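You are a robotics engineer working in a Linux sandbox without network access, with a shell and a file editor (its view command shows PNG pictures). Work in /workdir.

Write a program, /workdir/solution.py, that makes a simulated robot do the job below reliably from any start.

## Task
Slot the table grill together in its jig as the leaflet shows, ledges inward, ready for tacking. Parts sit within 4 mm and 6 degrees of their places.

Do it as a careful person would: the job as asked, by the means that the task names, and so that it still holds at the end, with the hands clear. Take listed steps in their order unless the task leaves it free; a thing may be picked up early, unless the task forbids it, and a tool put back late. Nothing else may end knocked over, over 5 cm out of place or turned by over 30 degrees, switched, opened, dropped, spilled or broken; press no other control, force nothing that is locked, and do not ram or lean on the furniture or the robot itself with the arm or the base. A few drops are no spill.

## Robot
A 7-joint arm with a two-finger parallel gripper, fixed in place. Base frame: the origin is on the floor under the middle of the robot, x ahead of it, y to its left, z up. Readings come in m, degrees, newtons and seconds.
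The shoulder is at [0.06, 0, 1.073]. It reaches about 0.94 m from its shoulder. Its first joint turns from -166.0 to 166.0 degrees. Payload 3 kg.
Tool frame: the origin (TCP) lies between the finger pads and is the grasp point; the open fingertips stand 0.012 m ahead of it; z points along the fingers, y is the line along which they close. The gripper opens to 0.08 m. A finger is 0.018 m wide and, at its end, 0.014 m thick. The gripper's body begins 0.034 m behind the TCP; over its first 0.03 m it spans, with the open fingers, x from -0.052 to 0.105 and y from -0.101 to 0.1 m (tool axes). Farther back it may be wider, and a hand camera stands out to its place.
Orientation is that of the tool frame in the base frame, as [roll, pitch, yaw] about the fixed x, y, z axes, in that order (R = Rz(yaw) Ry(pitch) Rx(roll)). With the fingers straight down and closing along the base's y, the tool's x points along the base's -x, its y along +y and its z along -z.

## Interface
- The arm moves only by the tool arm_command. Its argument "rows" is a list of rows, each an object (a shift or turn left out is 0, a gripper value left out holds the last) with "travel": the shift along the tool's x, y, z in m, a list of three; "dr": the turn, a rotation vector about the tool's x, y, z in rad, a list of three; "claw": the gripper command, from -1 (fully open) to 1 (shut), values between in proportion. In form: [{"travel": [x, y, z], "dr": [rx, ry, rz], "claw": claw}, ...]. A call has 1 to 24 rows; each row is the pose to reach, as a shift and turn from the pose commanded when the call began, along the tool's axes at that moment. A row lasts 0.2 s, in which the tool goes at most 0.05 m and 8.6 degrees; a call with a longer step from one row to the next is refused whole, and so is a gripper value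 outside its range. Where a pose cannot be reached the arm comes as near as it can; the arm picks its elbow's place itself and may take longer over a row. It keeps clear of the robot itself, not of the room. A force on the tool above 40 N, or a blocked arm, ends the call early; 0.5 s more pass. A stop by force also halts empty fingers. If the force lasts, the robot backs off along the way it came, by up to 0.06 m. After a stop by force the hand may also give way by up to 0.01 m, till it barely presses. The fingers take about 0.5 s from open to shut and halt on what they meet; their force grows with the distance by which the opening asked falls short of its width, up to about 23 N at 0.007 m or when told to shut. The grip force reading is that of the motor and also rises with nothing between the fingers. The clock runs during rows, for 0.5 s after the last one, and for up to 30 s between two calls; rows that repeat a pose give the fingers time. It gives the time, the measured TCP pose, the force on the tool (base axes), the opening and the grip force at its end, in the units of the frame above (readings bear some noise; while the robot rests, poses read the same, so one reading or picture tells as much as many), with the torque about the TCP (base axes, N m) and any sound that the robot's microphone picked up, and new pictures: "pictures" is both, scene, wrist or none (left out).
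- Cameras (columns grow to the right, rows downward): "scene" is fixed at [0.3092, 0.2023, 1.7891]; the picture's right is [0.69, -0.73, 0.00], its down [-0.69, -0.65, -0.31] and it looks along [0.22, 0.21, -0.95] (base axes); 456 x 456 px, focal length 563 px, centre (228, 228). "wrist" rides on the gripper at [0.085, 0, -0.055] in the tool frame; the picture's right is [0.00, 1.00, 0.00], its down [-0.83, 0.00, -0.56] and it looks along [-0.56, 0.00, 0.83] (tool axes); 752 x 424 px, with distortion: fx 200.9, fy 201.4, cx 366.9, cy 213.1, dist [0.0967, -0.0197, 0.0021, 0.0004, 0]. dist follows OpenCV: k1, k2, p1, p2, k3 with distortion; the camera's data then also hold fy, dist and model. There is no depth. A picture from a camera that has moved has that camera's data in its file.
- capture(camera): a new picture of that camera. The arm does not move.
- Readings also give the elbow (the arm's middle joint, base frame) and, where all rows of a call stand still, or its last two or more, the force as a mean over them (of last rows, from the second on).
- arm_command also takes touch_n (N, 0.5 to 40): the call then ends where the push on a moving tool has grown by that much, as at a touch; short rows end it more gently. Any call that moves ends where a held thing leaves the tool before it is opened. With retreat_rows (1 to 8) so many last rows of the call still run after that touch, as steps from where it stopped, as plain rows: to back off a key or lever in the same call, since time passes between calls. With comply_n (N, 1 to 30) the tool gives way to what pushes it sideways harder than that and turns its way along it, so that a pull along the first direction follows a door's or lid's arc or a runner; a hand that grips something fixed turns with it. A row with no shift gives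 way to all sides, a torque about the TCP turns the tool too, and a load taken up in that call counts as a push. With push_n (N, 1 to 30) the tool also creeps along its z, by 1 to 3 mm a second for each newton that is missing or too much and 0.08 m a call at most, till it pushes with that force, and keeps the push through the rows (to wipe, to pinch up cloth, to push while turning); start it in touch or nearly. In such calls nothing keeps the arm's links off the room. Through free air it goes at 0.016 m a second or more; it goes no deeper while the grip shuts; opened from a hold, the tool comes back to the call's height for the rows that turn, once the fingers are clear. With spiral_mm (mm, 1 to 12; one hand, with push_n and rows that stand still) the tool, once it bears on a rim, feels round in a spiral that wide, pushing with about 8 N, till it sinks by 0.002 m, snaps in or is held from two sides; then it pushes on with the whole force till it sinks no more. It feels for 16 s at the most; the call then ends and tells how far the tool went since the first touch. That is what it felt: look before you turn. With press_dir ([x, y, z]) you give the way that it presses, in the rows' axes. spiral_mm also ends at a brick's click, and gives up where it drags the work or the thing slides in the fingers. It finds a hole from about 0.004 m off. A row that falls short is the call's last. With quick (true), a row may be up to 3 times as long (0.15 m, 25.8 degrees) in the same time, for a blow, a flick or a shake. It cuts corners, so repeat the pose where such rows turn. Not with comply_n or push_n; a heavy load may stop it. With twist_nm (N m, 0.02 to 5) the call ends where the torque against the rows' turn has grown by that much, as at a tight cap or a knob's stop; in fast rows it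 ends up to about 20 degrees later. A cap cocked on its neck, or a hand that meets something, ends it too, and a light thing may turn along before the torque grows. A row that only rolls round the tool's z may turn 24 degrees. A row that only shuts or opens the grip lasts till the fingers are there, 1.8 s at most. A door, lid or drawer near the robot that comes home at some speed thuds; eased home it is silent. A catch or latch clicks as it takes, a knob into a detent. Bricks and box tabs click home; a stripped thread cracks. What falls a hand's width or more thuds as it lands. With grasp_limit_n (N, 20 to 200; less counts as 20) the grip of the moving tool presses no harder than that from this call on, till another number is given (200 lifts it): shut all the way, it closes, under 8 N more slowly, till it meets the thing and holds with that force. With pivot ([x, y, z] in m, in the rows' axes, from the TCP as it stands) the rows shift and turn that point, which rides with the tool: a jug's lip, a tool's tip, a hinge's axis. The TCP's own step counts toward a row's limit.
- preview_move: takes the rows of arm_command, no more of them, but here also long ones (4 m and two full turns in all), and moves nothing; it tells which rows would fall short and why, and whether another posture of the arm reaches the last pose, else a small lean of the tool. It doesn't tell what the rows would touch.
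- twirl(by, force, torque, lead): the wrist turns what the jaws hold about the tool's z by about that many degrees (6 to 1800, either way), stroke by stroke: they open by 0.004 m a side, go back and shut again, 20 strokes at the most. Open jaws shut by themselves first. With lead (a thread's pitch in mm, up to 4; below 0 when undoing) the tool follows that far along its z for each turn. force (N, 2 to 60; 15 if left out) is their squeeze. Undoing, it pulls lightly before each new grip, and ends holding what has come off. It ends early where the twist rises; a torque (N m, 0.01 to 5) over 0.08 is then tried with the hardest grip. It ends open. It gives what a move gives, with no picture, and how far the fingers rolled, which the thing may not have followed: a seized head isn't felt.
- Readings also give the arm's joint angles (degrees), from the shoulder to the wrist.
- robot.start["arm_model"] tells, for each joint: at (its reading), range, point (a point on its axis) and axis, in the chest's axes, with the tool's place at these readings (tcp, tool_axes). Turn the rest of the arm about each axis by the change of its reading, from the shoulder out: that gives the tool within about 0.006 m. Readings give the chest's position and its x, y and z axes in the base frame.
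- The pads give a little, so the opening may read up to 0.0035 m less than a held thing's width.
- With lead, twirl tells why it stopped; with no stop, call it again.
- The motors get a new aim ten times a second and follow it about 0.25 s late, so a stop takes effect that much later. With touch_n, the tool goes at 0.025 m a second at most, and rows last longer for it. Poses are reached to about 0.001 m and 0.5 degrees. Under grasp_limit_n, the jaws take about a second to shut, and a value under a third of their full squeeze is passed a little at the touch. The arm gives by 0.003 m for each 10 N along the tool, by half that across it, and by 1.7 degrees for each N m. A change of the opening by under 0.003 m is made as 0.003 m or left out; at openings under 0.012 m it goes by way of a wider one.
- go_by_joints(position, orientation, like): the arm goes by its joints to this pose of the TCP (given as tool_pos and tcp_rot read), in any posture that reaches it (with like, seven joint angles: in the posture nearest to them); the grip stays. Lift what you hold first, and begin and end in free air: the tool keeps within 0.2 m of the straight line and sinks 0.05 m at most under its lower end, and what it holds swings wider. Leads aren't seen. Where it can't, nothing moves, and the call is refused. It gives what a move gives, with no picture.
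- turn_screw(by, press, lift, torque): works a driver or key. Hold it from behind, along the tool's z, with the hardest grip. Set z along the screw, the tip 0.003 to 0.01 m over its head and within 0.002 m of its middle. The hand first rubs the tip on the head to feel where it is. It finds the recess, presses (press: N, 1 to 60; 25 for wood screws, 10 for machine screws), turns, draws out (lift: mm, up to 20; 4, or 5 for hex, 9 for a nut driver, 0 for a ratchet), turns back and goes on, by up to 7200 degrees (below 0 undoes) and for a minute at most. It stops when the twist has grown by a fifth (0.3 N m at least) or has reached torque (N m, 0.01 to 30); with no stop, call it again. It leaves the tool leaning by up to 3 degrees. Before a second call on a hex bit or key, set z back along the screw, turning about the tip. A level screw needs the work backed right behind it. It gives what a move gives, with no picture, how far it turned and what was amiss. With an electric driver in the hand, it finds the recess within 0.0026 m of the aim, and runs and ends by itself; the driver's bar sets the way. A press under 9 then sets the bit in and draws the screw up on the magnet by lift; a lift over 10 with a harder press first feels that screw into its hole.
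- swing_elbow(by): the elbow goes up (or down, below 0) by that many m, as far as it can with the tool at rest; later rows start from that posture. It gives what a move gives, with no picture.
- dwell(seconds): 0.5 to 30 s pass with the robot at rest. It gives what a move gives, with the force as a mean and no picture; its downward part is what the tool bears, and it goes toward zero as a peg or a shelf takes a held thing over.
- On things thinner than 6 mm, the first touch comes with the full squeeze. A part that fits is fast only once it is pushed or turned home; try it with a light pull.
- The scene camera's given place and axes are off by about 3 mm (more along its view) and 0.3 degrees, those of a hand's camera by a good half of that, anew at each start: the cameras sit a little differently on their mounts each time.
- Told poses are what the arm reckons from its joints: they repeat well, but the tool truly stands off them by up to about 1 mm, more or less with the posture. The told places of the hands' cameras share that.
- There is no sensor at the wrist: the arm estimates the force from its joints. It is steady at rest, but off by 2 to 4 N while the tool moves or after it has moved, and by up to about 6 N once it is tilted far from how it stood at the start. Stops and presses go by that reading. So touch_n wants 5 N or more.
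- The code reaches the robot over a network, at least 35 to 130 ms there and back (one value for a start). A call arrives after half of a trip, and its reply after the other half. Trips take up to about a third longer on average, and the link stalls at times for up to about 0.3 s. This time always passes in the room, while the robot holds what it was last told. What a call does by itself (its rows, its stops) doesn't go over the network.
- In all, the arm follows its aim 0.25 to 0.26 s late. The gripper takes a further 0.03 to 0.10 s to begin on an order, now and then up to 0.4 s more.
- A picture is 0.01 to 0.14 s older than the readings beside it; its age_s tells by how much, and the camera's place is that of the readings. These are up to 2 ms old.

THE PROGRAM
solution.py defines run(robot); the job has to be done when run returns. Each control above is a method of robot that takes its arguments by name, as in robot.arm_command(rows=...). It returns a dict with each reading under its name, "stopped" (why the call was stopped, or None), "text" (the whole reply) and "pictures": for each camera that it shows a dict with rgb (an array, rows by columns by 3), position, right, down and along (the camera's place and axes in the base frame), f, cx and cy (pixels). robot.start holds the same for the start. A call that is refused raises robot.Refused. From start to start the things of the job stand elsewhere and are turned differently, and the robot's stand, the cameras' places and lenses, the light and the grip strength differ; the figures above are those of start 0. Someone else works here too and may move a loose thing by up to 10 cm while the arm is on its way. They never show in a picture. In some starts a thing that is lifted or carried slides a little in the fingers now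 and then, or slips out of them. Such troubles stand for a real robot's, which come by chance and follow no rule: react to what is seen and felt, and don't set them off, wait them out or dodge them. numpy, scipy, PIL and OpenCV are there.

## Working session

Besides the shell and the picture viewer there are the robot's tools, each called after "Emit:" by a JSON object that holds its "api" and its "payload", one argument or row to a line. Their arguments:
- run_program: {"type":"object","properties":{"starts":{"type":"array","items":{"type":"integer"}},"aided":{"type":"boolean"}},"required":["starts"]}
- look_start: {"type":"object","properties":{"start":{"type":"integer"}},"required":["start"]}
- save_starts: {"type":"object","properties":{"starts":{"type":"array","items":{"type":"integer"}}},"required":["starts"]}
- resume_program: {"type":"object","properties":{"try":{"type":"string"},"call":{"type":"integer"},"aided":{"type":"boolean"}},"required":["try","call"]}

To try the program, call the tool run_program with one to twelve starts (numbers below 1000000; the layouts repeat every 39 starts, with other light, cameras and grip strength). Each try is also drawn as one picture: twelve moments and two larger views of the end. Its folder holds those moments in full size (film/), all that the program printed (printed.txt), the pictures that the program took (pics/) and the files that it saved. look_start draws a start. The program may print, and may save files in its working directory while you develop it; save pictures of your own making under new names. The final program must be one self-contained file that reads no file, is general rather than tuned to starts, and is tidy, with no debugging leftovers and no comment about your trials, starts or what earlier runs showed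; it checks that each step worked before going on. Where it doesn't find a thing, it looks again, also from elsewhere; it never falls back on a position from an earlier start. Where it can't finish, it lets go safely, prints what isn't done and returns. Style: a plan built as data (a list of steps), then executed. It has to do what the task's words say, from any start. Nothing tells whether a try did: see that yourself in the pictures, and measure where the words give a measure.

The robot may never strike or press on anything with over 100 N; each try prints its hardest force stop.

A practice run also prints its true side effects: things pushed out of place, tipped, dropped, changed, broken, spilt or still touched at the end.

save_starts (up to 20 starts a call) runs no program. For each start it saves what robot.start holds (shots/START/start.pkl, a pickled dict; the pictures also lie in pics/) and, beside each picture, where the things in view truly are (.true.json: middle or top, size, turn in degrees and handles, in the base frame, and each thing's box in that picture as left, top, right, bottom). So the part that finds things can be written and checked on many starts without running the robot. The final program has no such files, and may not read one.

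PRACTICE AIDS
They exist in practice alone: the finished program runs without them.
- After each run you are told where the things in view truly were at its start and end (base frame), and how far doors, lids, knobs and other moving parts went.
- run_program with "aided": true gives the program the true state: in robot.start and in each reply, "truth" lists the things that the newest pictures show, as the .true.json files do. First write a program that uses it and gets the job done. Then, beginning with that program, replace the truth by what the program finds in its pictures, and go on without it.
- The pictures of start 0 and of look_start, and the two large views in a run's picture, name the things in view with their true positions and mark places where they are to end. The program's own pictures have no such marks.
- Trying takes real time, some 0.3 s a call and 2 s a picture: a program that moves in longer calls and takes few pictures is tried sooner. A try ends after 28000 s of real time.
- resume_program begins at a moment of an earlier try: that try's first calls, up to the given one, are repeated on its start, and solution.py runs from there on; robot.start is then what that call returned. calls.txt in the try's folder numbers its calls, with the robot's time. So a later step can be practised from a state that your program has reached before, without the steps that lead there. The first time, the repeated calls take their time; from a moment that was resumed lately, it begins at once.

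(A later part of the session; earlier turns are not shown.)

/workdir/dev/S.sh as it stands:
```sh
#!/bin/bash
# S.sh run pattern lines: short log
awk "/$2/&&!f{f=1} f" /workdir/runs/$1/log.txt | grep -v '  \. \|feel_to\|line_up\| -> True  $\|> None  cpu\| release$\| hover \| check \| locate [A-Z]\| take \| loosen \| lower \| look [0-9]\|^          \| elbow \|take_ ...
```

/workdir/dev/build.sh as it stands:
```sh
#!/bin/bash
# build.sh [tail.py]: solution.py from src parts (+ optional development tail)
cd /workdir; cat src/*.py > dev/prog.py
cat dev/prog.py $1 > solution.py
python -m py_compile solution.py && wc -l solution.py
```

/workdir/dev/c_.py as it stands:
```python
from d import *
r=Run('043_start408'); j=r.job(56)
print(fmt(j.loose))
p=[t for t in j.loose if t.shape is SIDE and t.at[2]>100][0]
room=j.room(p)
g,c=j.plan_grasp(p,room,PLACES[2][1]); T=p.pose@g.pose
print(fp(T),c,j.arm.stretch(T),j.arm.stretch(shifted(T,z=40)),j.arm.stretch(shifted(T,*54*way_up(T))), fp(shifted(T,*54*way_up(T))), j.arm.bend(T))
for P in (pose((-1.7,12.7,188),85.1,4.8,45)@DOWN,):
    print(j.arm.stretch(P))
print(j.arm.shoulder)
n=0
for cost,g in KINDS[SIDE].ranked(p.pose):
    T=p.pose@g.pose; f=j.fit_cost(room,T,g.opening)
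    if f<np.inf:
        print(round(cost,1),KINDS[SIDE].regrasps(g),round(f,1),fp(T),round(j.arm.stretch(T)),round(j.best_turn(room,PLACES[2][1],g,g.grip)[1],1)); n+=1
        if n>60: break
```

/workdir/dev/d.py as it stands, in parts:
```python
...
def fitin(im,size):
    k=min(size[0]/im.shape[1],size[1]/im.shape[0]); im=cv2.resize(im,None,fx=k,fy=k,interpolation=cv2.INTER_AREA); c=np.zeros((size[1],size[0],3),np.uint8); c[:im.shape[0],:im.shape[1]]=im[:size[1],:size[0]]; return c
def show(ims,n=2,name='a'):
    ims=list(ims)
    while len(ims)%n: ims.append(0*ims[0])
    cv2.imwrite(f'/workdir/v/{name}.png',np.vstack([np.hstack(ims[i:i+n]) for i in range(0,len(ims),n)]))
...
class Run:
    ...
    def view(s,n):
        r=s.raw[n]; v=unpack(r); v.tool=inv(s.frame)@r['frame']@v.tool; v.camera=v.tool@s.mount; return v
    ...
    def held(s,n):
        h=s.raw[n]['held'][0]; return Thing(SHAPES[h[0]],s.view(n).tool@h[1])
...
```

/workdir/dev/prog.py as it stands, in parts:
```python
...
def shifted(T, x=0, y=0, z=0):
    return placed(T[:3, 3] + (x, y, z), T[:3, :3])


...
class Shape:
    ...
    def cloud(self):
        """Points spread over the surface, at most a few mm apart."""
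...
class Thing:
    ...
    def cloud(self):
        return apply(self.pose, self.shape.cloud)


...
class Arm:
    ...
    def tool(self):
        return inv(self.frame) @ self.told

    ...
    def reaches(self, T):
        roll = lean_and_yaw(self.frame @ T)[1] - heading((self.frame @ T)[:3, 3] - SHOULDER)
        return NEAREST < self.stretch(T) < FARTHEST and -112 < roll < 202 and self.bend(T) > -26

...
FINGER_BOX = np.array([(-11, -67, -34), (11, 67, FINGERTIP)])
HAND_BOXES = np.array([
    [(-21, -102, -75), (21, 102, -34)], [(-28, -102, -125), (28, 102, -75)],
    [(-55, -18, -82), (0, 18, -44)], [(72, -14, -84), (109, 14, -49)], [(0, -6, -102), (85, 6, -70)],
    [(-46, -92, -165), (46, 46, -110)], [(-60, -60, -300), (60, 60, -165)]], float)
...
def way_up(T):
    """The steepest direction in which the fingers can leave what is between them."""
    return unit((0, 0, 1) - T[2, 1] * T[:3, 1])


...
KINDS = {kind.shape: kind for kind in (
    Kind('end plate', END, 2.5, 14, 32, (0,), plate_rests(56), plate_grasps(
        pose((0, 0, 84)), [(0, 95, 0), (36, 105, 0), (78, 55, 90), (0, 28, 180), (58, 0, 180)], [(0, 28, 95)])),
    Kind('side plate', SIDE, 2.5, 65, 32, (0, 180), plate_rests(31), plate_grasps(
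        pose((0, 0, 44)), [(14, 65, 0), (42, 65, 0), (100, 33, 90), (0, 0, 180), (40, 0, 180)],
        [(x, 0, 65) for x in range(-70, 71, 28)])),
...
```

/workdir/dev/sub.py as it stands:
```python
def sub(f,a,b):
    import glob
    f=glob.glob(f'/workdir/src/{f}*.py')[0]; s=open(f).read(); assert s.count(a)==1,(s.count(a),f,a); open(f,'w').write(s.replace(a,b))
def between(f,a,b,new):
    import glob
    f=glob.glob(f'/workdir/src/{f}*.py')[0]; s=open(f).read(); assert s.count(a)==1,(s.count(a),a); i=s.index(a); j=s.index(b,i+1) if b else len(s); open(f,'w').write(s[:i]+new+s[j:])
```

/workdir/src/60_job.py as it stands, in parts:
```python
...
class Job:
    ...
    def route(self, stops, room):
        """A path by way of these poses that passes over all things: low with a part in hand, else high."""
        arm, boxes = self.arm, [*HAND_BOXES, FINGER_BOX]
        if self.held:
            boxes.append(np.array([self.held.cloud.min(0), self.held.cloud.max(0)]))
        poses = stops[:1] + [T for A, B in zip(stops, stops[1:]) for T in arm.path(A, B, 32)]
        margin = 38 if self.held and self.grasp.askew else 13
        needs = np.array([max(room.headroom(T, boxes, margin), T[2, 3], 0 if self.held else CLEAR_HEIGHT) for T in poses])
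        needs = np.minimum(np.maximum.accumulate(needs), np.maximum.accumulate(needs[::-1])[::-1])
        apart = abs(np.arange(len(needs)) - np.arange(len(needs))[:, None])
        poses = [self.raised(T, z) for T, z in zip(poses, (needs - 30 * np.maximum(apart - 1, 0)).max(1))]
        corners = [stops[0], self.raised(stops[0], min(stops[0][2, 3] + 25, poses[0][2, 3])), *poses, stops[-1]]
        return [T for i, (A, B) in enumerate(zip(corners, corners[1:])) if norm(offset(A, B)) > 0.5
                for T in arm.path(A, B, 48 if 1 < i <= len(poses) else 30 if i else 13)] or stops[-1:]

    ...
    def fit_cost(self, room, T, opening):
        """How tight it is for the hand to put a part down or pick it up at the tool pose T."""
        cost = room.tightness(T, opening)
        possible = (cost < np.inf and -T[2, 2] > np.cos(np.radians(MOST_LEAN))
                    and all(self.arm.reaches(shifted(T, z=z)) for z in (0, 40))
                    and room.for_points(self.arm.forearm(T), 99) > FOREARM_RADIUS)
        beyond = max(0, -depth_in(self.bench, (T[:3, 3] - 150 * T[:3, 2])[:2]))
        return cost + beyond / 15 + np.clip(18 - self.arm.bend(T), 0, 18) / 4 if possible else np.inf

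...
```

```bash
cd /workdir/dev; cat > a_.py <<'E'
from sub import *
sub('60',"""and all(self.arm.reaches(shifted(T, z=z)) for z in (0, 40))""","""and self.arm.reaches(T) and self.arm.reaches(shifted(T, *54 * way_up(T)[:2], 40))""")
sub('60',"""        arm, boxes = self.arm, [*HAND_BOXES, FINGER_BOX]
        if self.held:
            boxes.append(np.array([self.held.cloud.min(0), self.held.cloud.max(0)]))
""","""        arm, boxes, margin = self.arm, [*HAND_BOXES, FINGER_BOX], 13
        if self.held:
            boxes.append(np.array([self.held.cloud.min(0), self.held.cloud.max(0)]))
            margin += 25 if self.grasp.askew else KINDS[self.held.shape].slide / 2
""")
sub('60',"""        margin = 38 if self.held and self.grasp.askew else 13
""","")
E
python a_.py; cd ..; dev/build.sh dev/t_log.py; dev/S.sh 043_start414 'met something' 60 | cut -c1-200; cd dev; python c_.py | head -3
```

```text
2411 solution.py
598 pick !! the fingers met something on their way down
613 pick ROD(-125 -412 6 | 2 -1 0)s0.85 G(73 0 9 | 0 10 0) o22 w9 a0 c7.6
631 pick !! the fingers met something on their way down
645 push ROD(-125 -412 6 | 2 -1 -0)s0.85 (-36 -409 14 | -177 0 -180) [-15. 0 0. ] False
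666 push !! the fingers met something on their way down
680 pick ROD(-125 -412 6 | 2 0 -0)s0.85 G(-76 0 11 | 0 -20 3) o22 w9 a0 c11.2
702 pick !! the fingers met something on their way down
716 push ROD(-125 -412 6 | 2 0 -0)s0.85 (-185 -414 22 | -87 0 180) [-30. -1 0. ] True
752 pick ROD(-153 -413 6 | 1 -1 0)s0.85 G(-73 0 10 | 0 -10 0) o22 w9 a0 c9.1
774 put ROD(0 56 109 | 0 0 0)s0.00 10 None
781 read_grip -> None ROD(-71 0 22 | -180 -10 -180)s0.00 
799 pick HANDLE(-200 179 0 | 0 0 -0)s0.00 G(19 0 14 | 0 0 0) o40 w25 a0 c0.0
807 put HANDLE(0 -80 89 | -90 0 0)s0.00 24 None
814 read_grip -> None HANDLE(19 0 13 | -180 0 -179)s0.69 
832 pick HANDLE(-146 -18 0 | -160 0 -0)s0.40 G(19 0 14 | 180 0 0) o40 w25 a0 c0.1
841 put HANDLE(0 80 89 | 90 0 0)s0.00 24 None
849 read_grip -> None HANDLE(-17 0 18 | 0 7 180)s0.59 
860 inspect HANDLE(0 80 89 | 90 0 0)s0.00 [v85] -> HANDLE(0 80 96 | 89 5 0)s0.57 NO 
864 inspect HANDLE(0 80 89 | 90 0 0)s0.00 [v85, v86, v87] -> HANDLE(0 79 96 | 90 7 -0)s0.61 NO 
869 pick HANDLE(0 79 96 | 90 9 -0)s0.61 G(19 0 14 | 0 0 0) o40 w25 a0 c0.0
881 put HANDLE(0 80 89 | 90 0 0)s0.00 24 None
884 read_grip -> None HANDLE(18 0 14 | -179 1 -179)s0.76 
902 withdraw
[SIDE(-19.8 297.3 6.9 | 0.1 0.1 0.1)s0.00, ROD(-125.5 -194.6 19.9 | -0.2 -0.1 -0.0)s0.00, ROD(-125.0 -154.3 20.2 | -0.2 -0.0 0.0)s0.00, ROD(-125.0 -234.2 19.9 | -0.2 -0.0 -0.0)s0.00, ROD(-125.0 -274.1 19.8 | -0.2 -0.0 0.0)s0.00, ROD(-14.1 -352.8 5.2 | 169.3 -0.2 0.0)s0.00, HANDLE(-161.0 -84.6 0.5 | 146.7 -0.1 0.1)s0.00, HANDLE(-185.2 86.7 0.4 | -21.7 -0.0 0.1)s0.00, CHARCOAL(44.3 -227.1 -0.3 | 70.4 -0.2 -0.1)s0.00, SIDE(-86.6 0.9 115.1 | -90.2 0.0 -90.0)s0.00]
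(-36.5 14.7 117.5 | 89.8 -0.0 -140.0) 14.21679679894088 662.6379855126283 663.8505002104845 698.5183594400963 (-1.8 14.6 158.9 | 89.8 -0.0 -140.0) 97.06404969477505
719.2635420726367
```

```bash
cd /workdir; grep -n "look\|pick\|STOP\|push" runs/043_start414/log.txt | awk '$2>560 && $2<760' | cut -c1-190; cd dev; cat > c_.py <<'E'
from d import *
r=Run('043_start414')
ns=[i for i,x in enumerate(r.raw) if 'locate' in x['stack'] and any(t[0]=='ROD' and t[1][1,3]<-400 for t in x['loose']) and r.view(i).tool[1,3]<-300]
print(ns)
show([fitin(r.view(n).rgb[:,:,::-1],(752,424)) for n in ns[:4]])
E
python c_.py
```

```text
518: 564.6 c246    look 62 tool(-142.6 -357.6 145.7 | -0.0 0.1 -0.3) gap 79.7
520: 567.4 c248    look 63 tool(-138.4 -467.7 146.3 | -0.1 0.1 -0.2) gap 79.7
521: 567.4 c248   plan_push ROD(-140.5 -413.0 6.9 | 1.9 -1.5 0.0)s0.85 room 9.54
522: 567.4 c248   plan_push -> [(-229.5 -415.9 14.0 | -178.1 0.0 -180.0), [15.   0.5  0. ], False]  
523: 567.4 c248   push ROD(-140.5 -413.0 6.9 | 1.9 -1.5 0.0)s0.85 (-229.5 -415.9 14.0 | -178.1 0.0 -180.0) [15.   0.5  0. ] False
531: 586.6 c255    look 64 tool(-126.9 -356.0 145.2 | 2.0 -0.0 -0.2) gap 79.9
533: 589.5 c257    look 65 tool(-123.8 -466.5 145.9 | 2.0 -0.0 -0.3) gap 79.9
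536: 589.5 c257   pick ROD(-125.3 -412.4 6.2 | 2.1 -0.9 -0.0)s0.85 G(72.0 0.0 7.9 | 0.0 0.0 0.0) o22 w9.2 a0 c6.9
538: 598.4 c259       STOP stopped in row 6: touch tool(-53.6 -409.7 32.7 | 2.3 -0.7 -0.1) F [-0.6, 0.5, 0.2] gap 22.1 []
539: 598.4 c259   pick !! Trouble the fingers met something on their way down
547: 610.5 c262    look 66 tool(-127.5 -357.1 144.2 | 1.8 -0.2 -0.3) gap 79.9
549: 613.5 c264    look 67 tool(-123.9 -466.3 145.3 | 1.9 -0.1 -0.2) gap 79.9
550: 613.5 c264   plan_push ROD(-125.3 -412.3 6.3 | 2.2 -1.0 0.0)s0.85 room 11.11
553: 613.5 c264   pick ROD(-125.3 -412.3 6.3 | 2.2 -1.0 0.0)s0.85 G(73.6 0.0 9.3 | 0.0 10.0 0.0) o22 w9.2 a0 c7.6
555: 631.7 c266       STOP stopped in row 6: touch tool(-51.4 -409.8 34.2 | 1.9 8.8 -0.1) F [-1.3, -0.4, 0.5] gap 21.8 []
556: 631.7 c266   pick !! Trouble the fingers met something on their way down
564: 642.9 c269    look 68 tool(-127.9 -357.1 144.4 | 2.3 -0.2 -0.1) gap 79.9
566: 645.8 c271    look 69 tool(-123.5 -467.1 144.5 | 2.3 -0.2 -0.1) gap 79.9
567: 645.8 c271   plan_push ROD(-125.0 -412.4 6.3 | 2.1 -1.0 -0.0)s0.85 room 14.68
568: 645.8 c271   plan_push -> [(-36.0 -409.0 14.0 | -177.9 0.0 -180.0), [-15.   -0.6   0. ], False]  cpu 6
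569: 645.8 c271   push ROD(-125.0 -412.4 6.3 | 2.1 -1.0 -0.0)s0.85 (-36.0 -409.0 14.0 | -177.9 0.0 -180.0) [-15.   -0.6   0. ] False
574: 666.8 c276       STOP stopped in row 4: touch tool(-35.3 -409.1 32.7 | 2.3 -0.1 -0.1) F [-1.2, -0.9, -0.2] gap 0.0 []
575: 666.8 c276   push !! Trouble the fingers met something on their way down
583: 677.6 c279    look 70 tool(-127.8 -357.4 145.0 | 2.2 0.2 0.1) gap 79.9
585: 680.7 c281    look 71 tool(-123.6 -467.0 145.2 | 2.2 0.2 0.1) gap 79.9
586: 680.7 c281   plan_push ROD(-125.3 -412.5 6.0 | 2.1 -0.7 -0.0)s0.85 room 14.29
587: 680.7 c281   plan_push -> None  cpu 5
590: 680.7 c281   pick ROD(-125.3 -412.5 6.0 | 2.1 -0.7 -0.0)s0.85 G(-76.2 -0.6 11.6 | 0.0 -20.0 3.0) o22 w9.2 a0 c11.2
592: 702.0 c283       STOP stopped in row 6: touch tool(-202.1 -416.4 31.4 | 2.1 -20.4 3.0) F [-1.1, -0.9, 1.9] gap 22.1 []
593: 702.0 c283   pick !! Trouble the fingers met something on their way down
601: 714.1 c286    look 72 tool(-127.4 -357.9 145.3 | 2.1 -0.2 -0.3) gap 79.9
603: 716.9 c288    look 73 tool(-124.0 -467.3 145.4 | 2.1 -0.1 -0.2) gap 79.9
604: 716.9 c288   plan_push ROD(-125.3 -412.4 6.0 | 2.1 -0.8 -0.0)s0.85 room 17.10
605: 716.9 c288   plan_push -> [(-185.6 -414.7 22.4 | -87.9 0.0 180.0), [-30.   -1.1   0. ], True]  cpu 7
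606: 716.9 c288   push ROD(-125.3 -412.4 6.0 | 2.1 -0.8 -0.0)s0.85 (-185.6 -414.7 22.4 | -87.9 0.0 180.0) [-30.   -1.1   0. ] True
609: 738.5 c291       STOP stopped in row 7: touch tool(-185.8 -414.7 22.6 | 92.0 0.1 -0.0) F [-1.0, 0.4, 1.8] gap 0.0 []
616: 749.4 c297    look 74 tool(-154.5 -358.8 145.1 | 2.4 -0.1 -0.0) gap 79.9
618: 752.2 c299    look 75 tool(-150.7 -468.9 145.0 | 2.4 -0.1 -0.0) gap 79.9
619: 752.2 c299   plan_push ROD(-153.8 -413.6 6.3 | 1.8 -1.0 0.0)s0.85 room 11.91
620: 752.2 c299   plan_push -> None  cpu 4
623: 752.2 c299   pick ROD(-153.8 -413.6 6.3 | 1.8 -1.0 0.0)s0.85 G(-73.9 0.0 10.9 | 0.0 -10.0 0.0) o22 w9.2 a0 c9.1
[43, 51, 62, 63, 64, 65, 66, 67, 68, 69, 70, 71, 72, 73, 74, 75]
```

View /workdir/v/a.png

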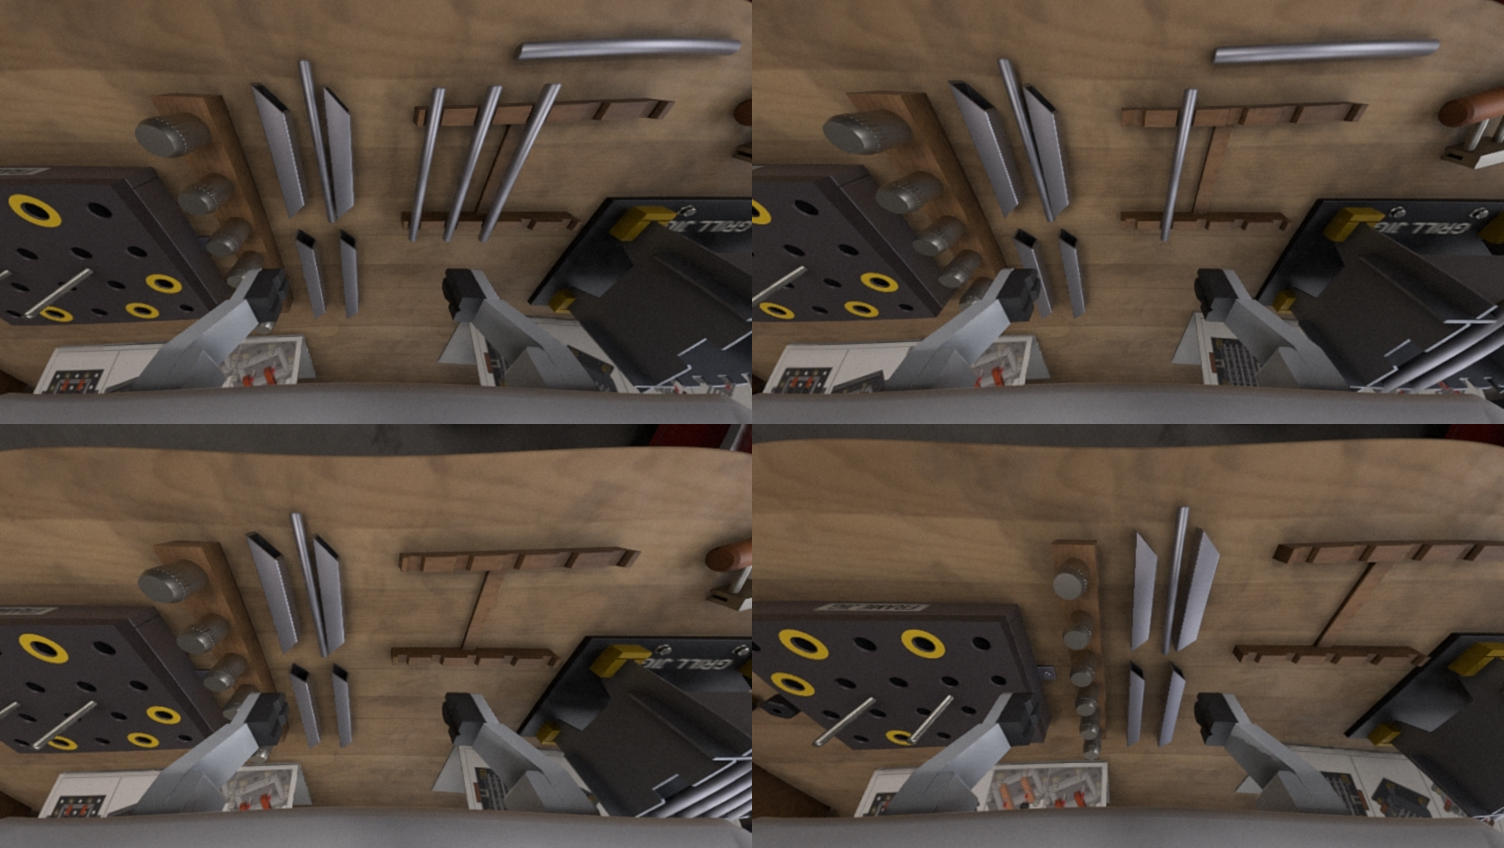

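```bash
cd /workdir/dev; grep -n "look" ../runs/043_start408/log.txt | sed -n 44,52p | cut -c1-150; python resume.py 043_start408 47
```

```text
217: 269.2 c127  look 43 tool(-40.1 59.9 190.2 | -0.0 10.0 -0.1) gap 79.6
219: 272.1 c129  look 44 tool(-40.3 -80.0 189.9 | -0.0 10.0 -0.0) gap 79.6
221: 278.4 c131  look 45 tool(-110.3 60.6 190.4 | 135.0 10.2 -0.0) gap 79.6
223: 282.0 c133  look 46 tool(-110.1 -199.9 189.9 | 135.0 10.1 -0.1) gap 79.6
246: 316.5 c135    look 47 tool(54.9 147.5 145.8 | 179.7 -0.0 -0.1) gap 79.6
248: 320.0 c137    look 48 tool(-15.6 231.7 145.0 | -140.1 -0.1 0.2) gap 79.6
280: 384.8 c151    look 49 tool(0.2 0.3 172.0 | 0.0 -0.1 -0.2) gap 79.5
282: 387.7 c153    look 50 tool(-110.1 0.4 171.5 | 0.1 -15.2 -0.2) gap 79.5
297: 404.0 c157    look 51 tool(0.1 1.3 171.6 | 0.0 -0.2 0.0) gap 80.0
2421 solution.py
043_start408 call ['136', '316.5', 's', 'arm_command'] ['fit', 'loosen', 'locate']
```

Emit:
{"api": "resume_program", "payload": {
  "try": "043_start408",
  "call": 136
}}

```text
start 408: the program ran to its end; ended at 837 s after 233 calls; force stops 0; side effects: none; picture: runs/044_start408/film.png
truly, at the start (base frame, m): end plate middle [0.322, 0.604, 0.798], turned 45.0 degrees; side plate middle [0.26, 0.666, 0.778], turned 45.0 degrees; grill handle middle [0.315, 0.41, 0.752], turned 23.0 degrees; end plate middle [0.353, 0.573, 0.798], turned 45.0 degrees; side plate middle [0.291, 0.636, 0.778], turned 45.0 degrees; grill handle middle [0.406, 0.291, 0.752], turned -168.0 degrees; charcoal plate middle [0.677, 0.341, 0.754], turned -65.0 degrees; grill rod middle [0.506, 0.272, 0.76], turned 45.0 degrees; grill rod middle [0.488, 0.461, 0.753], turned 175.0 degrees; grill rod middle [0.562, 0.216, 0.76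], turned 45.0 degrees; grill rod middle [0.59, 0.187, 0.76], turned 45.0 degrees; grill rod middle [0.725, 0.21, 0.745], turned -146.0 degrees; short mitred tube middle [0.693, 0.129, 0.75], turned 47.0 degrees
truly, at the end (base frame, m): end plate middle [0.432, 0.522, 0.8], turned -135.0 degrees; side plate middle [0.442, 0.428, 0.82], turned -45.0 degrees; grill handle middle [0.558, 0.396, 0.84], turned -45.0 degrees; end plate middle [0.537, 0.418, 0.8], turned 45.0 degrees; side plate middle [0.527, 0.513, 0.82], turned -45.0 degrees; grill handle middle [0.41, 0.544, 0.84], turned 135.0 degrees; charcoal plate middle [0.485, 0.47, 0.807], turned 135.0 degrees; grill rod middle [0.524, 0.43, 0.849], turned 45.0 degrees; grill rod middle [0.504, 0.45, 0.849], turned 45.0 degrees; grill rod middle [0.485, 0.47, 0.849], turned 45.0 degrees; grill rod middle [0.464, 0.49, 0.849], turned 45.0 degrees; grill rod middle [0.445, 0.51, 0.849], turned 45.0 degrees; leaflet middle [0.772, 0.571, 0.873], turned -46.0 degrees; long mitred tube middle [0.812, 0.258, 0.75], turned 47.0 degrees; short mitred tube middle [0.693, 0.129, 0.75], turned 47.0 degrees
fit the near side plate: the fingers met something on their way down
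The grill is slotted together.
time 836.9 cpu 93 views 48 calls 233
```

```bash
cd /workdir; cat src/10_geometry.py src/20_views.py
```

```text
"""Slot a table grill together in its jig.

Lengths are in mm, angles in degrees, poses are 4 x 4 matrices. The bench frame has its origin on
the bench under the middle of the jig, x away from the robot, y to the left and z up.
"""
import itertools
from collections import Counter
from collections.abc import Callable
from contextlib import suppress
from dataclasses import dataclass
from functools import cache, cached_property

import cv2
import numpy as np
from numpy.linalg import inv, norm
from scipy import ndimage
from scipy.spatial import cKDTree
from scipy.spatial.transform import Rotation


class Trouble(Exception):
    """A step did not go as planned."""


# ---------------------------------------------------------------- geometry

def placed(at, axes):
    T = np.eye(4)
    T[:3, :3], T[:3, 3] = axes, at
    return T


def pose(at=(0, 0, 0), yaw=0, pitch=0, roll=0):
    return placed(at, Rotation.from_euler('ZYX', [yaw, pitch, roll], degrees=True).as_matrix())


def nudge(step):
    """The pose for a shift and a rotation vector."""
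    return placed(step[:3], Rotation.from_rotvec(np.radians(step[3:])).as_matrix())


def offset(A, B):
    """Shift and rotation vector from A to B, in the axes of A."""
    T = inv(A) @ B
    return np.r_[T[:3, 3], np.degrees(Rotation.from_matrix(T[:3, :3]).as_rotvec())]


def apply(T, points):
    return np.asarray(points, float) @ T[:3, :3].T + T[:3, 3]


def shifted(T, x=0, y=0, z=0):
    return placed(T[:3, 3] + (x, y, z), T[:3, :3])


def heading(v):
    return np.degrees(np.arctan2(v[1], v[0]))


def unit(v):
    return v / np.maximum(norm(v, axis=-1, keepdims=True), 1e-12)


def span(half, step):
    count = int(round(half / step))
    return np.arange(-count, count + 1) * step


def lattice(x=(0,), y=(0,), z=(0,), rx=(0,), ry=(0,), rz=(0,)):
    return np.array(list(itertools.product(x, y, z, rx, ry, rz)), float)


DOWN = np.diag([-1., 1., -1., 1.])


def hand(at, yaw=0, pitch=0, roll=0):
    """A tool pose with the fingers down, leant about the tool's own axes."""
    return pose(at, yaw) @ DOWN @ pose(pitch=pitch, roll=roll)


def lifted(flat, plane, level):
    """Points of a plane ('yz', 'xz' or 'xy') at a level along the third axis."""
    return np.insert(np.array(flat, float), ('yz', 'xz', 'xy').index(plane), level, 1)


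def triangulate(polygon):
    def area(a, b, c):
        (ax, ay), (bx, by), (cx, cy) = polygon[a], polygon[b], polygon[c]
        return (bx - ax) * (cy - ay) - (by - ay) * (cx - ax)

    left, triangles = list(range(len(polygon))), []
    while len(left) > 2:
        for a, b, c in zip(left[-1:] + left, left, left[1:] + left[:1]):
            if area(a, b, c) > 0 and all(min(area(a, b, m), area(b, c, m), area(c, a, m)) < 0
                                         for m in left if m not in (a, b, c)):
                break
        triangles.append([a, b, c])
        left.remove(b)
    return triangles


class Shape:
    """A solid of prisms and cylinders: edges to match in pictures, faces that hide and collide."""

    def __init__(self, creases=False):
        self.edges, self.faces, self.cylinders, self.creases = [], [], [], creases

    def prism(self, polygon, plane, limits, sharp=True):
        """Each edge is kept as its two ends and the normals of the two faces that meet in it."""
        polygon = np.array(polygon, float)
        if cv2.contourArea(polygon.astype(np.float32), True) < 0:
            polygon = polygon[::-1]
        low, high = (lifted(polygon, plane, level) for level in sorted(limits))
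        walls = lifted(unit(polygon - np.roll(polygon, 1, 0))[:, ::-1] * (1, -1), plane, 0)
        top = unit(high[0] - low[0])
        for i in range(len(polygon)):
            self.faces += [(low[i - 1], low[i], high[i]), (low[i - 1], high[i], high[i - 1])]
            if sharp:
                self.edges += [(low[i - 1], low[i], walls[i], -top), (high[i - 1], high[i], walls[i], top),
                               (low[i - 1], high[i - 1], walls[i - 1], walls[i])]
        for corners in triangulate(polygon):
            self.faces += [low[corners], high[corners]]
        return self

    def box(self, x, y, z, sharp=True):
        return self.prism([(x[0], y[0]), (x[1], y[0]), (x[1], y[1]), (x[0], y[1])], 'xy', z, sharp)

    def ring(self, centre, radius, plane, level, facing=1):
        """A round edge on a face that looks along the plane's axis (facing 1) or against it (-1)."""
        turn = np.linspace(0, 2 * np.pi, 13)
        spokes = np.c_[np.cos(turn), np.sin(turn)]
        points, walls = lifted(centre + 1.02 * abs(radius) * spokes, plane, level), lifted(spokes, plane, 0)
        top = lifted([(0, 0)], plane, facing)[0]
        self.edges += [(points[i], points[i + 1], (walls[i] + walls[i + 1]) * radius, top) for i in range(12)]
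        return self

    def cylinder(self, centre, radius, plane, limits):
        turn = np.arange(12) * np.pi / 6
        self.prism(centre + 0.97 * radius * np.c_[np.cos(turn), np.sin(turn)], plane, limits, False)
        self.cylinders.append((*(lifted([centre], plane, level)[0] for level in limits), radius))
        return self

    @cached_property
    def edge_table(self):
        return np.array(self.edges)

    def lines(self, eye):
        """The outlines as they are seen from the eye, and the creases if they show on this shape."""
        edges = self.edge_table
        facing = (np.sum((eye - edges[:, :1]) * edges[:, 2:], 2) > 0).sum(1)
        lines = list(edges[(facing == 1) | (facing == 2) & self.creases, :2])
        for a, b, radius in self.cylinders:
            axis = unit(b - a)
            away = eye - a - (eye - a) @ axis * axis
            cos = min(radius / norm(away), 1)
            for side in (1, -1):
                out = radius * (cos * unit(away) + side * np.sqrt(1 - cos ** 2) * np.cross(axis, unit(away)))
                lines.append((a + out, b + out))
        return np.array(lines)

    @cached_property
    def mesh(self):
        return np.array(self.faces)

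    @cached_property
    def cloud(self):
        """Points spread over the surface, at most a few mm apart."""
        points = []
        for face in self.mesh:
            count = int(norm(face - np.roll(face, 1, 0), axis=1).max() / 2.5) + 2
            a, b = np.triu_indices(count)
            points.append(np.c_[a, b - a, count - 1 - b] / (count - 1) @ face)
        points = np.vstack(points)
        points = points[np.argsort(-norm(points - points.mean(0), axis=1))]
        return points[np.unique(np.round(points / 2.5), axis=0, return_index=True)[1]]

    @cached_property
    def middle(self):
        return self.cloud.mean(0)


@dataclass(eq=False)
class Thing:
    shape: Shape
    pose: np.ndarray
    score: float = 0.

    @property
    def at(self):
        return self.pose[:3, 3]

    @property
    def middle(self):
        return apply(self.pose, self.shape.middle)

    @property
    def mesh(self):
        return apply(self.pose, self.shape.mesh)

    @property
    def cloud(self):
        return apply(self.pose, self.shape.cloud)


# ---------------------------------------------------------------- the drawings

SLITS = (-68.5, -25.5, 25.5, 68.5)


def mirrored(half):
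    return half + [(-x, z) for x, z in half[::-1]]


def draw_jig():
    shape = Shape().box((-95, 95), (-115, 115), (0, 8))
    for x, y in itertools.product((1, -1), (80, -80)):
        for side in (1, -1):
            jaw = [(14, 8), (1.75, 8), (1.75, 19), (3.75, 22), (14, 22)]
            shape.prism([(y + side * a, z) for a, z in jaw], 'yz', (x * 52.4, x * 78.4))
        stop = [(87.9, 8), (78.4, 8), (78.4, 19), (80.4, 22), (87.9, 22)]
        shape.prism([(x * a, z) for a, z in stop], 'xz', (y - 14, y + 14))
        shape.box((x * 77, x * 89), (y / 2 - 6, y / 2 + 6), (8, 14), False)
    return shape


def draw_end_plate():
    half = [(30, 28), (46, 0), (75.5, 0), (78, 2.5), (78, 105), (63.8, 105), (61.8, 102), (61.8, 70),
            (58.2, 70), (58.2, 102), (56.2, 105), (17, 105), (15.5, 103.5), (15.5, 95)]
    return Shape(creases=True).prism(mirrored(half), 'xz', (-1.5, 1.5)).box((-35, 35), (1.5, 13.5), (42, 45))


def draw_side_plate():
    half = [(76.2, 0), (78.2, 3), (78.2, 30), (81.8, 30), (81.8, 3), (83.8, 0), (96, 0), (100, 4), (100, 65)]
    notch = [(6.4, 65), (5.4, 63), (5.4, 56)]
    half += [(at + x, z) for at in (56, 28) for x, z in mirrored(notch)] + notch
    return Shape(creases=True).prism(mirrored(half), 'xz', (-1.5, 1.5))


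def draw_tab(shape):
    return shape.prism(mirrored([(28, 3), (23, 28)]), 'xz', (-2, 2))


def draw_charcoal_plate():
    shape = Shape().box((-76.3, 76.3), (-56.3, 56.3), (0, 3))
    for x, y in itertools.product(span(59.1, 19.7), (-39.6, -19.8, 19.8, 39.6)):
        shape.ring((x, y), -4.2, 'xy', 3)
    return draw_tab(shape)


def draw_rod():
    shape = Shape().cylinder((0, 0), 5, 'yz', (-75, 75))
    return shape.ring((0, 0), 4.6, 'yz', -75, -1).ring((0, 0), 4.6, 'yz', 75)


def draw_handle():
    shape = Shape(creases=True).prism(mirrored([(1.75, 14), (1.75, 2), (3.25, 0), (6, 0), (6, 24)]), 'xz', (-15, 15))
    shape.cylinder((44, 11), 11, 'xz', (-35, 35))
    for side in (1, -1):
        shape.cylinder((side * 10, 12), 2.5, 'yz', (6, 33)).ring((44, 11), 10, 'xz', side * 35, side)
    return shape


def draw_plate_rack():
    slit = [(-3.6, 28), (-1.9, 25), (-1.9, 6), (1.9, 6), (1.9, 25), (3.6, 28)]
    rail = [(-82.5, 0), (-82.5, 28)] + [(at + y, z) for at in SLITS for y, z in slit] + [(82.5, 28), (82.5, 0)]
    shape = Shape(creases=True).prism(rail, 'yz', (50, 70)).prism(rail, 'yz', (-70, -50))
    return shape.box((-50, 50), (-56, -42), (0, 5)).box((-50, 50), (42, 56), (0, 5))


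def draw_rod_rack():
    notches = [(at + y, z) for at in span(80, 40) for y, z in ((-6.5, 20), (-6.5, 15), (6.5, 15), (6.5, 20))]
    rail = [(-91.5, 0), (-91.5, 20)] + notches + [(91.5, 20), (91.5, 0)]
    return Shape().prism(rail, 'yz', (49, 61)).prism(rail, 'yz', (-61, -49)).box((-49, 49), (-10, 10), (0, 8))


def draw_fingers(gap):
    shape = Shape()
    finger = [(-1, 13), (16, 13), (17, -8), (32, -24), (34, -40), (10, -40), (7, -12), (-1, -12)]
    for side in (1, -1):
        shape.prism([(side * (gap / 2 + y), z) for y, z in finger], 'yz', (-11, 11), False)
    return shape


JIG, PLATE_RACK, ROD_RACK = draw_jig(), draw_plate_rack(), draw_rod_rack()
END, SIDE, CHARCOAL = draw_end_plate(), draw_side_plate(), draw_charcoal_plate()
ROD, HANDLE, TAB = draw_rod(), draw_handle(), draw_tab(Shape(creases=True))
FIXTURES, PLATES = (JIG, PLATE_RACK, ROD_RACK), (END, SIDE)


# ---------------------------------------------------------------- pictures

MOUNT = pose((85, 0, -55.3), pitch=-34.21) @ pose(yaw=90)
CLEAR_ROWS = 398


def camera_axes(picture):
    return Rotation.from_matrix(np.array([picture[k] for k in ('right', 'down', 'along')]).T).as_matrix()


@cache
def pixel_rays(size, fx, fy, cx, cy, *distortion):
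    """The direction of each pixel, in the camera's axes."""
    pixels = np.indices(size, np.float32)[::-1].reshape(2, -1).T
    flat = cv2.undistortPoints(pixels[:, None], np.array([[fx, 0, cx], [0, fy, cy], [0, 0, 1]]), np.array(distortion))
    return np.insert(flat.reshape(*size, 2), 2, 1, 2)


def hidden(points, eye, mesh):
    """Which points lie behind a face of the mesh."""
    rays, corners = points - eye, mesh - eye
    walls = np.cross(corners, np.roll(corners, -1, 1))
    volume = np.sum(walls[:, 0] * corners[:, 2], 1)
    a, b, c = (rays @ (walls[:, k] * np.sign(volume)[:, None]).T for k in range(3))
    nearer = (a + b + c) * (1 - 0.6 / norm(rays, axis=1))[:, None] > abs(volume) + 1e-9
    return ((a >= 0) & (b >= 0) & (c >= 0) & nearer).any(1)


class View:
    """A picture with its camera's pose, and the fingers that stand in it."""

    def __init__(self, picture, camera, tool=None, gap=80):
        self.rgb, self.camera, self.tool, self.gap = picture['rgb'], camera, tool, gap
        self.focal = np.array([picture['f'], picture.get('fy', picture['f'])])
        self.centre = np.array([picture['cx'], picture['cy']])
        self.distortion = np.array(picture.get('dist', np.zeros(5)), float)

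    @property
    def eye(self):
        return self.camera[:3, 3]

    @cached_property
    def colour(self):
        return self.rgb.astype(np.float32)

    @property
    def rays(self):
        return pixel_rays(self.rgb.shape[:2], *self.focal, *self.centre, *self.distortion)

    @cached_property
    def wood(self):
        """The colour of the bench's wood in this picture."""
        pixels, inside = self.project(lattice(range(-240, 130, 6), range(-360, 340, 6))[:, :3])
        red, green, blue = samples = self.colour[tuple(np.round(pixels[inside]).astype(int).T[::-1])].T
        wooden = (red > 1.2 * blue) & (green > 0.7 * red) & (green > 1.08 * blue) & (red > 35)
        wooden &= blue < 1.15 * red * np.percentile((blue / (red + 1))[wooden] if wooden.any() else 1, 30)
        return np.median(samples.T[wooden] if wooden.any() else [(90, 70, 50)], 0).astype(np.float32)

    def tint(self, pixels):
        """The colours of pixels as multiples of that of the wood."""
        return cv2.remap(self.colour, pixels, None, cv2.INTER_LINEAR) / self.wood

    @cached_property
    def bare(self):
        """The pixels that show the bench's wood."""
        red, green, blue = cv2.GaussianBlur(self.colour / self.wood, None, 0.7).transpose(2, 0, 1) + 0.05
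        return ((blue < 1.2 * red) & (green > 0.92 * red)).astype(np.uint8)

    @cached_property
    def fingers(self):
        return Thing(draw_fingers(self.gap), self.tool)

    def project(self, points):
        """Pixels of points, and whether they are in the picture."""
        local = apply(inv(self.camera), points)
        depth = np.maximum(local[..., 2], 0.1)
        x, y = local[..., 0] / depth, local[..., 1] / depth
        k1, k2, p1, p2 = self.distortion[:4]
        r2 = np.minimum(x * x + y * y, 4)
        gain = 1 + k1 * r2 + k2 * r2 * r2
        bent = np.stack([x * gain + 2 * p1 * x * y + p2 * (r2 + 2 * x * x),
                         y * gain + 2 * p2 * x * y + p1 * (r2 + 2 * y * y)], -1)
        pixels = np.clip(bent * self.focal + self.centre, -4000, 4000)
        inside = (depth > 10) & (r2 < 3) & (pixels > 5).all(-1)
        return pixels, inside & (pixels < (self.rgb.shape[1] - 6, CLEAR_ROWS)).all(-1)

    def ground(self, rows, columns, height):
        """Where the rays of pixels meet a level plane."""
        rays = self.rays[rows, columns] @ self.camera[:3, :3].T
        return self.eye + rays * ((height - self.eye[2]) / np.minimum(rays[:, 2:], -1e-3))

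    def covered(self, things):
        """The pixels that the fingers or these things fill."""
        mask = np.zeros(self.rgb.shape[:2], np.uint8)
        for thing in (self.fingers, *things):
            corners, inside = self.project(thing.mesh)
            for face in np.round(corners[inside.any(1)]).astype(np.int32):
                cv2.fillConvexPoly(mask, face, 1)
        return cv2.dilate(mask, np.ones((5, 5)))

    def outline(self, thing, others=(), spacing=4):
        """Points and directions along the edges of a thing that this view shows."""
        lines = apply(thing.pose, thing.shape.lines(apply(inv(thing.pose), self.eye)))
        length = norm(np.diff(self.project(lines)[0], axis=1)[:, 0], axis=1)
        counts = np.where(length > 1.2, np.clip(np.round(length / spacing), 1, 80), 0).astype(int)
        lines = np.repeat(lines, counts, 0)
        along = np.concatenate([(np.arange(n) + 0.5) / max(n, 1) for n in counts])[:, None]
        points = lines[:, 0] + along * (lines[:, 1] - lines[:, 0])
        seen = self.project(points)[1]
        for blocker in (thing, self.fingers, *others):
            seen[seen] = ~hidden(points[seen], self.eye, blocker.mesh)
        return points[seen], unit(lines[seen, 1] - lines[seen, 0])

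    def match(self, points, directions, reach):
        """For edge points: the way to the picture's edge, its weight, and the pixels per mm moved."""
        pixels = self.project(points)[0]
        along = unit(self.project(points + 0.1 * directions)[0] - pixels)
        across = along[:, ::-1] * (-1, 1)
        slope = np.sum((self.project(points[:, None] + 0.01 * np.eye(3))[0] - pixels[:, None])
                       * across[:, None], -1) / 0.01
        steps = span(np.ceil(reach) + 2, 0.5)
        line = pixels[:, None] + steps[:, None] * across[:, None]
        profile = sum(cv2.remap(self.colour, (line + k * along[:, None]).astype(np.float32), None, cv2.INTER_CUBIC)
                      for k in (-1, 0, 1)) / 3
        change = norm(profile[:, 2:] - profile[:, :-2], axis=2) * 4.6 / np.sqrt(profile.mean((1, 2)) + 10)[:, None]
        before, here, after = change[:, :-2], change[:, 1:-1], change[:, 2:]
        strength = np.where((here >= before) & (here > after) & (here > 4), here, 0)
        way = steps[2:-2] + 0.25 * (before - after) / np.minimum(before - 2 * here + after, -1e-6) * (strength > 0)
        best = np.argmax(np.minimum(strength, 40) * np.exp(-0.5 * (way / (0.6 * reach)) ** 2), 1)[:, None]
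        way, strength = np.take_along_axis(way, best, 1)[:, 0], np.take_along_axis(strength, best, 1)[:, 0]
        weight = np.minimum(strength / 12, 1) * (abs(way) < reach) / (1 + (way / (0.4 * reach)) ** 2)
        return way, weight, slope

    @cached_property
    def edges(self):
        """For eight directions, how clearly an edge runs that way near each pixel."""
        smooth = cv2.GaussianBlur(16 * np.sqrt(self.colour + 8), None, 0.7)
        dx, dy = cv2.Sobel(smooth, -1, 1, 0) / 4, cv2.Sobel(smooth, -1, 0, 1) / 4
        maps = []
        for turn in np.arange(8) * np.pi / 8:
            across = norm(dy * np.cos(turn) - dx * np.sin(turn), axis=2)
            along = norm(dx * np.cos(turn) + dy * np.sin(turn), axis=2)
            clear = np.clip((across - 1.5 * along - 3) / 25, 0, 1).astype(np.float32)
            maps.append(np.round(255 * cv2.GaussianBlur(clear, None, 1.1)).astype(np.uint8))
        return np.array(maps)


def screw(points, slope, T):
    """Pixels per mm and per degree that the frame T moves, carrying the points."""
    return np.c_[slope @ T[:3, :3], np.radians(np.cross(points - T[:3, 3], slope) @ T[:3, :3])]


def refine(views, thing, spread, others=(), reaches=(4, 3, 2, 1.5)):
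    """Fit a thing's edges to the views; spread says how far each of its six freedoms may be off."""
    stiffness = 1 / np.square(spread, dtype=float)
    T, weights = thing.pose, []
    for reach in reaches:
        normal, pull, weights = np.diag(stiffness), -stiffness * offset(thing.pose, T), [np.zeros(10)]
        for view in views:
            points, directions = view.outline(Thing(thing.shape, T), others)
            if len(points):
                way, weight, slope = view.match(points, directions, reach)
                rows = screw(points, slope, T)
                normal, pull = normal + rows.T @ (rows * weight[:, None]), pull + rows.T @ (weight * way)
                weights.append(weight)
        T = T @ nudge(np.linalg.solve(normal, pull))
    return Thing(thing.shape, T, np.concatenate(weights).mean())


def search(views, thing, steps, others=(), keep=2, pivot=(0, 0, 0)):
    """The few distinct steps about a pivot in the thing that lay its edges best on those of the views."""
    turns = Rotation.from_rotvec(np.radians(steps[:, 3:])).as_matrix().transpose(0, 2, 1)
    frame, total = thing.pose @ pose(pivot), np.zeros(len(steps))
    for view in views:
        points, directions = view.outline(thing, others)
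        some = np.random.default_rng(0).permutation(len(points))[:160]
        local = apply(inv(frame), np.stack([points[some], points[some] + 0.1 * directions[some]]))
        for part in np.array_split(np.arange(len(steps)), len(steps) // 100 + 1):
            pixels, inside = view.project(apply(frame, local[:, None] @ turns[part] + steps[part, None, :3]))
            run = pixels[1] - pixels[0]
            way = np.round(np.arctan2(run[..., 1], run[..., 0]) * 8 / np.pi).astype(int) % 8
            at = np.round(pixels[0]).astype(int) * inside[0, ..., None]
            total[part] += np.sum(view.edges[way, at[..., 1], at[..., 0]] * inside[0], 1, dtype=float)
    grain = np.array([np.diff(np.unique(axis)).max(initial=0) for axis in steps.T])
    best = []
    for _ in range(keep):
        step = steps[np.argmax(total)]
        best.append(Thing(thing.shape, frame @ nudge(step) @ inv(pose(pivot))))
        total[(abs(steps - step) <= 1.5 * grain).all(1)] = -1
    return best


def search_edge_on(view, thing, steps, pivot):
    """For a held part that shows edge-on: the step that lays its corners best on the marks along it."""
    points, directions = view.outline(thing, spacing=2)
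    marks = apply(inv(thing.pose), points[abs(directions @ thing.pose[:3, 1]) > 0.95])
    marks = marks[abs(marks[:, 1]) < 1.6] * (1, 0, 1)
    marks = marks[np.unique(np.round(marks), axis=0, return_index=True)[1]]
    light = cv2.GaussianBlur(np.log(view.colour + 15), None, 0.7)
    change = cv2.GaussianBlur(np.sqrt(norm(cv2.Sobel(light, -1, 0, 1), axis=2)), None, 0.6, sigmaY=1.2) - 0.45
    turns = Rotation.from_rotvec(np.radians(steps[:, 3:])).as_matrix().transpose(0, 2, 1)
    pixels, inside = view.project(apply(thing.pose, (marks - pivot) @ turns + pivot + steps[:, None, :3]))
    at = np.round(pixels).astype(int) * inside[..., None]
    scores = np.sum(change[at[..., 1], at[..., 0]] * inside, 1) / max(len(marks), 2)
    return steps[np.argmax(scores - abs(steps) @ (0.008, 0, 0.001, 0, 0.008, 0))]


def best_fit(views, guesses, spread, others=(), **options):
    return max((refine(views, guess, spread, others, **options) for guess in guesses), key=lambda t: t.score)


def calibrate(views, jig):
    """The jig's pose and the hand camera's pose on the tool that agree with all views."""
    stiffness = 1 / np.square(np.r_[50, 50, 20, 0.02, 0.02, 10, 3, 3, 3, 0.3, 0.3, 0.3, [0.35] * 3 * len(views)])
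    state = np.zeros(len(stiffness))
    for reach in (7, 6, 5, 4, 3, 2, 1.5, 1.5):
        normal, pull, scores = np.diag(stiffness), -stiffness * state, []
        T = jig @ nudge(state[:6])
        for i, view in enumerate(views):
            own = slice(12 + 3 * i, 15 + 3 * i)
            view.camera = shifted(view.tool, *state[own]) @ MOUNT @ nudge(state[6:12])
            points, directions = view.outline(Thing(JIG, T))
            if not len(points):
                raise Trouble('the jig is not in view')
            way, weight, slope = view.match(points, directions, reach)
            rows = np.zeros((len(way), len(state)))
            rows[:, :6], rows[:, 6:12] = screw(points, slope, T), -screw(points, slope, view.camera)
            rows[:, own] = -slope
            normal, pull = normal + rows.T @ (rows * weight[:, None]), pull + rows.T @ (weight * way)
            scores.append(weight.mean())
        state += np.linalg.solve(normal, pull)
    return Thing(JIG, jig @ nudge(state[:6]), np.median(scores)), MOUNT @ nudge(state[6:12])
```

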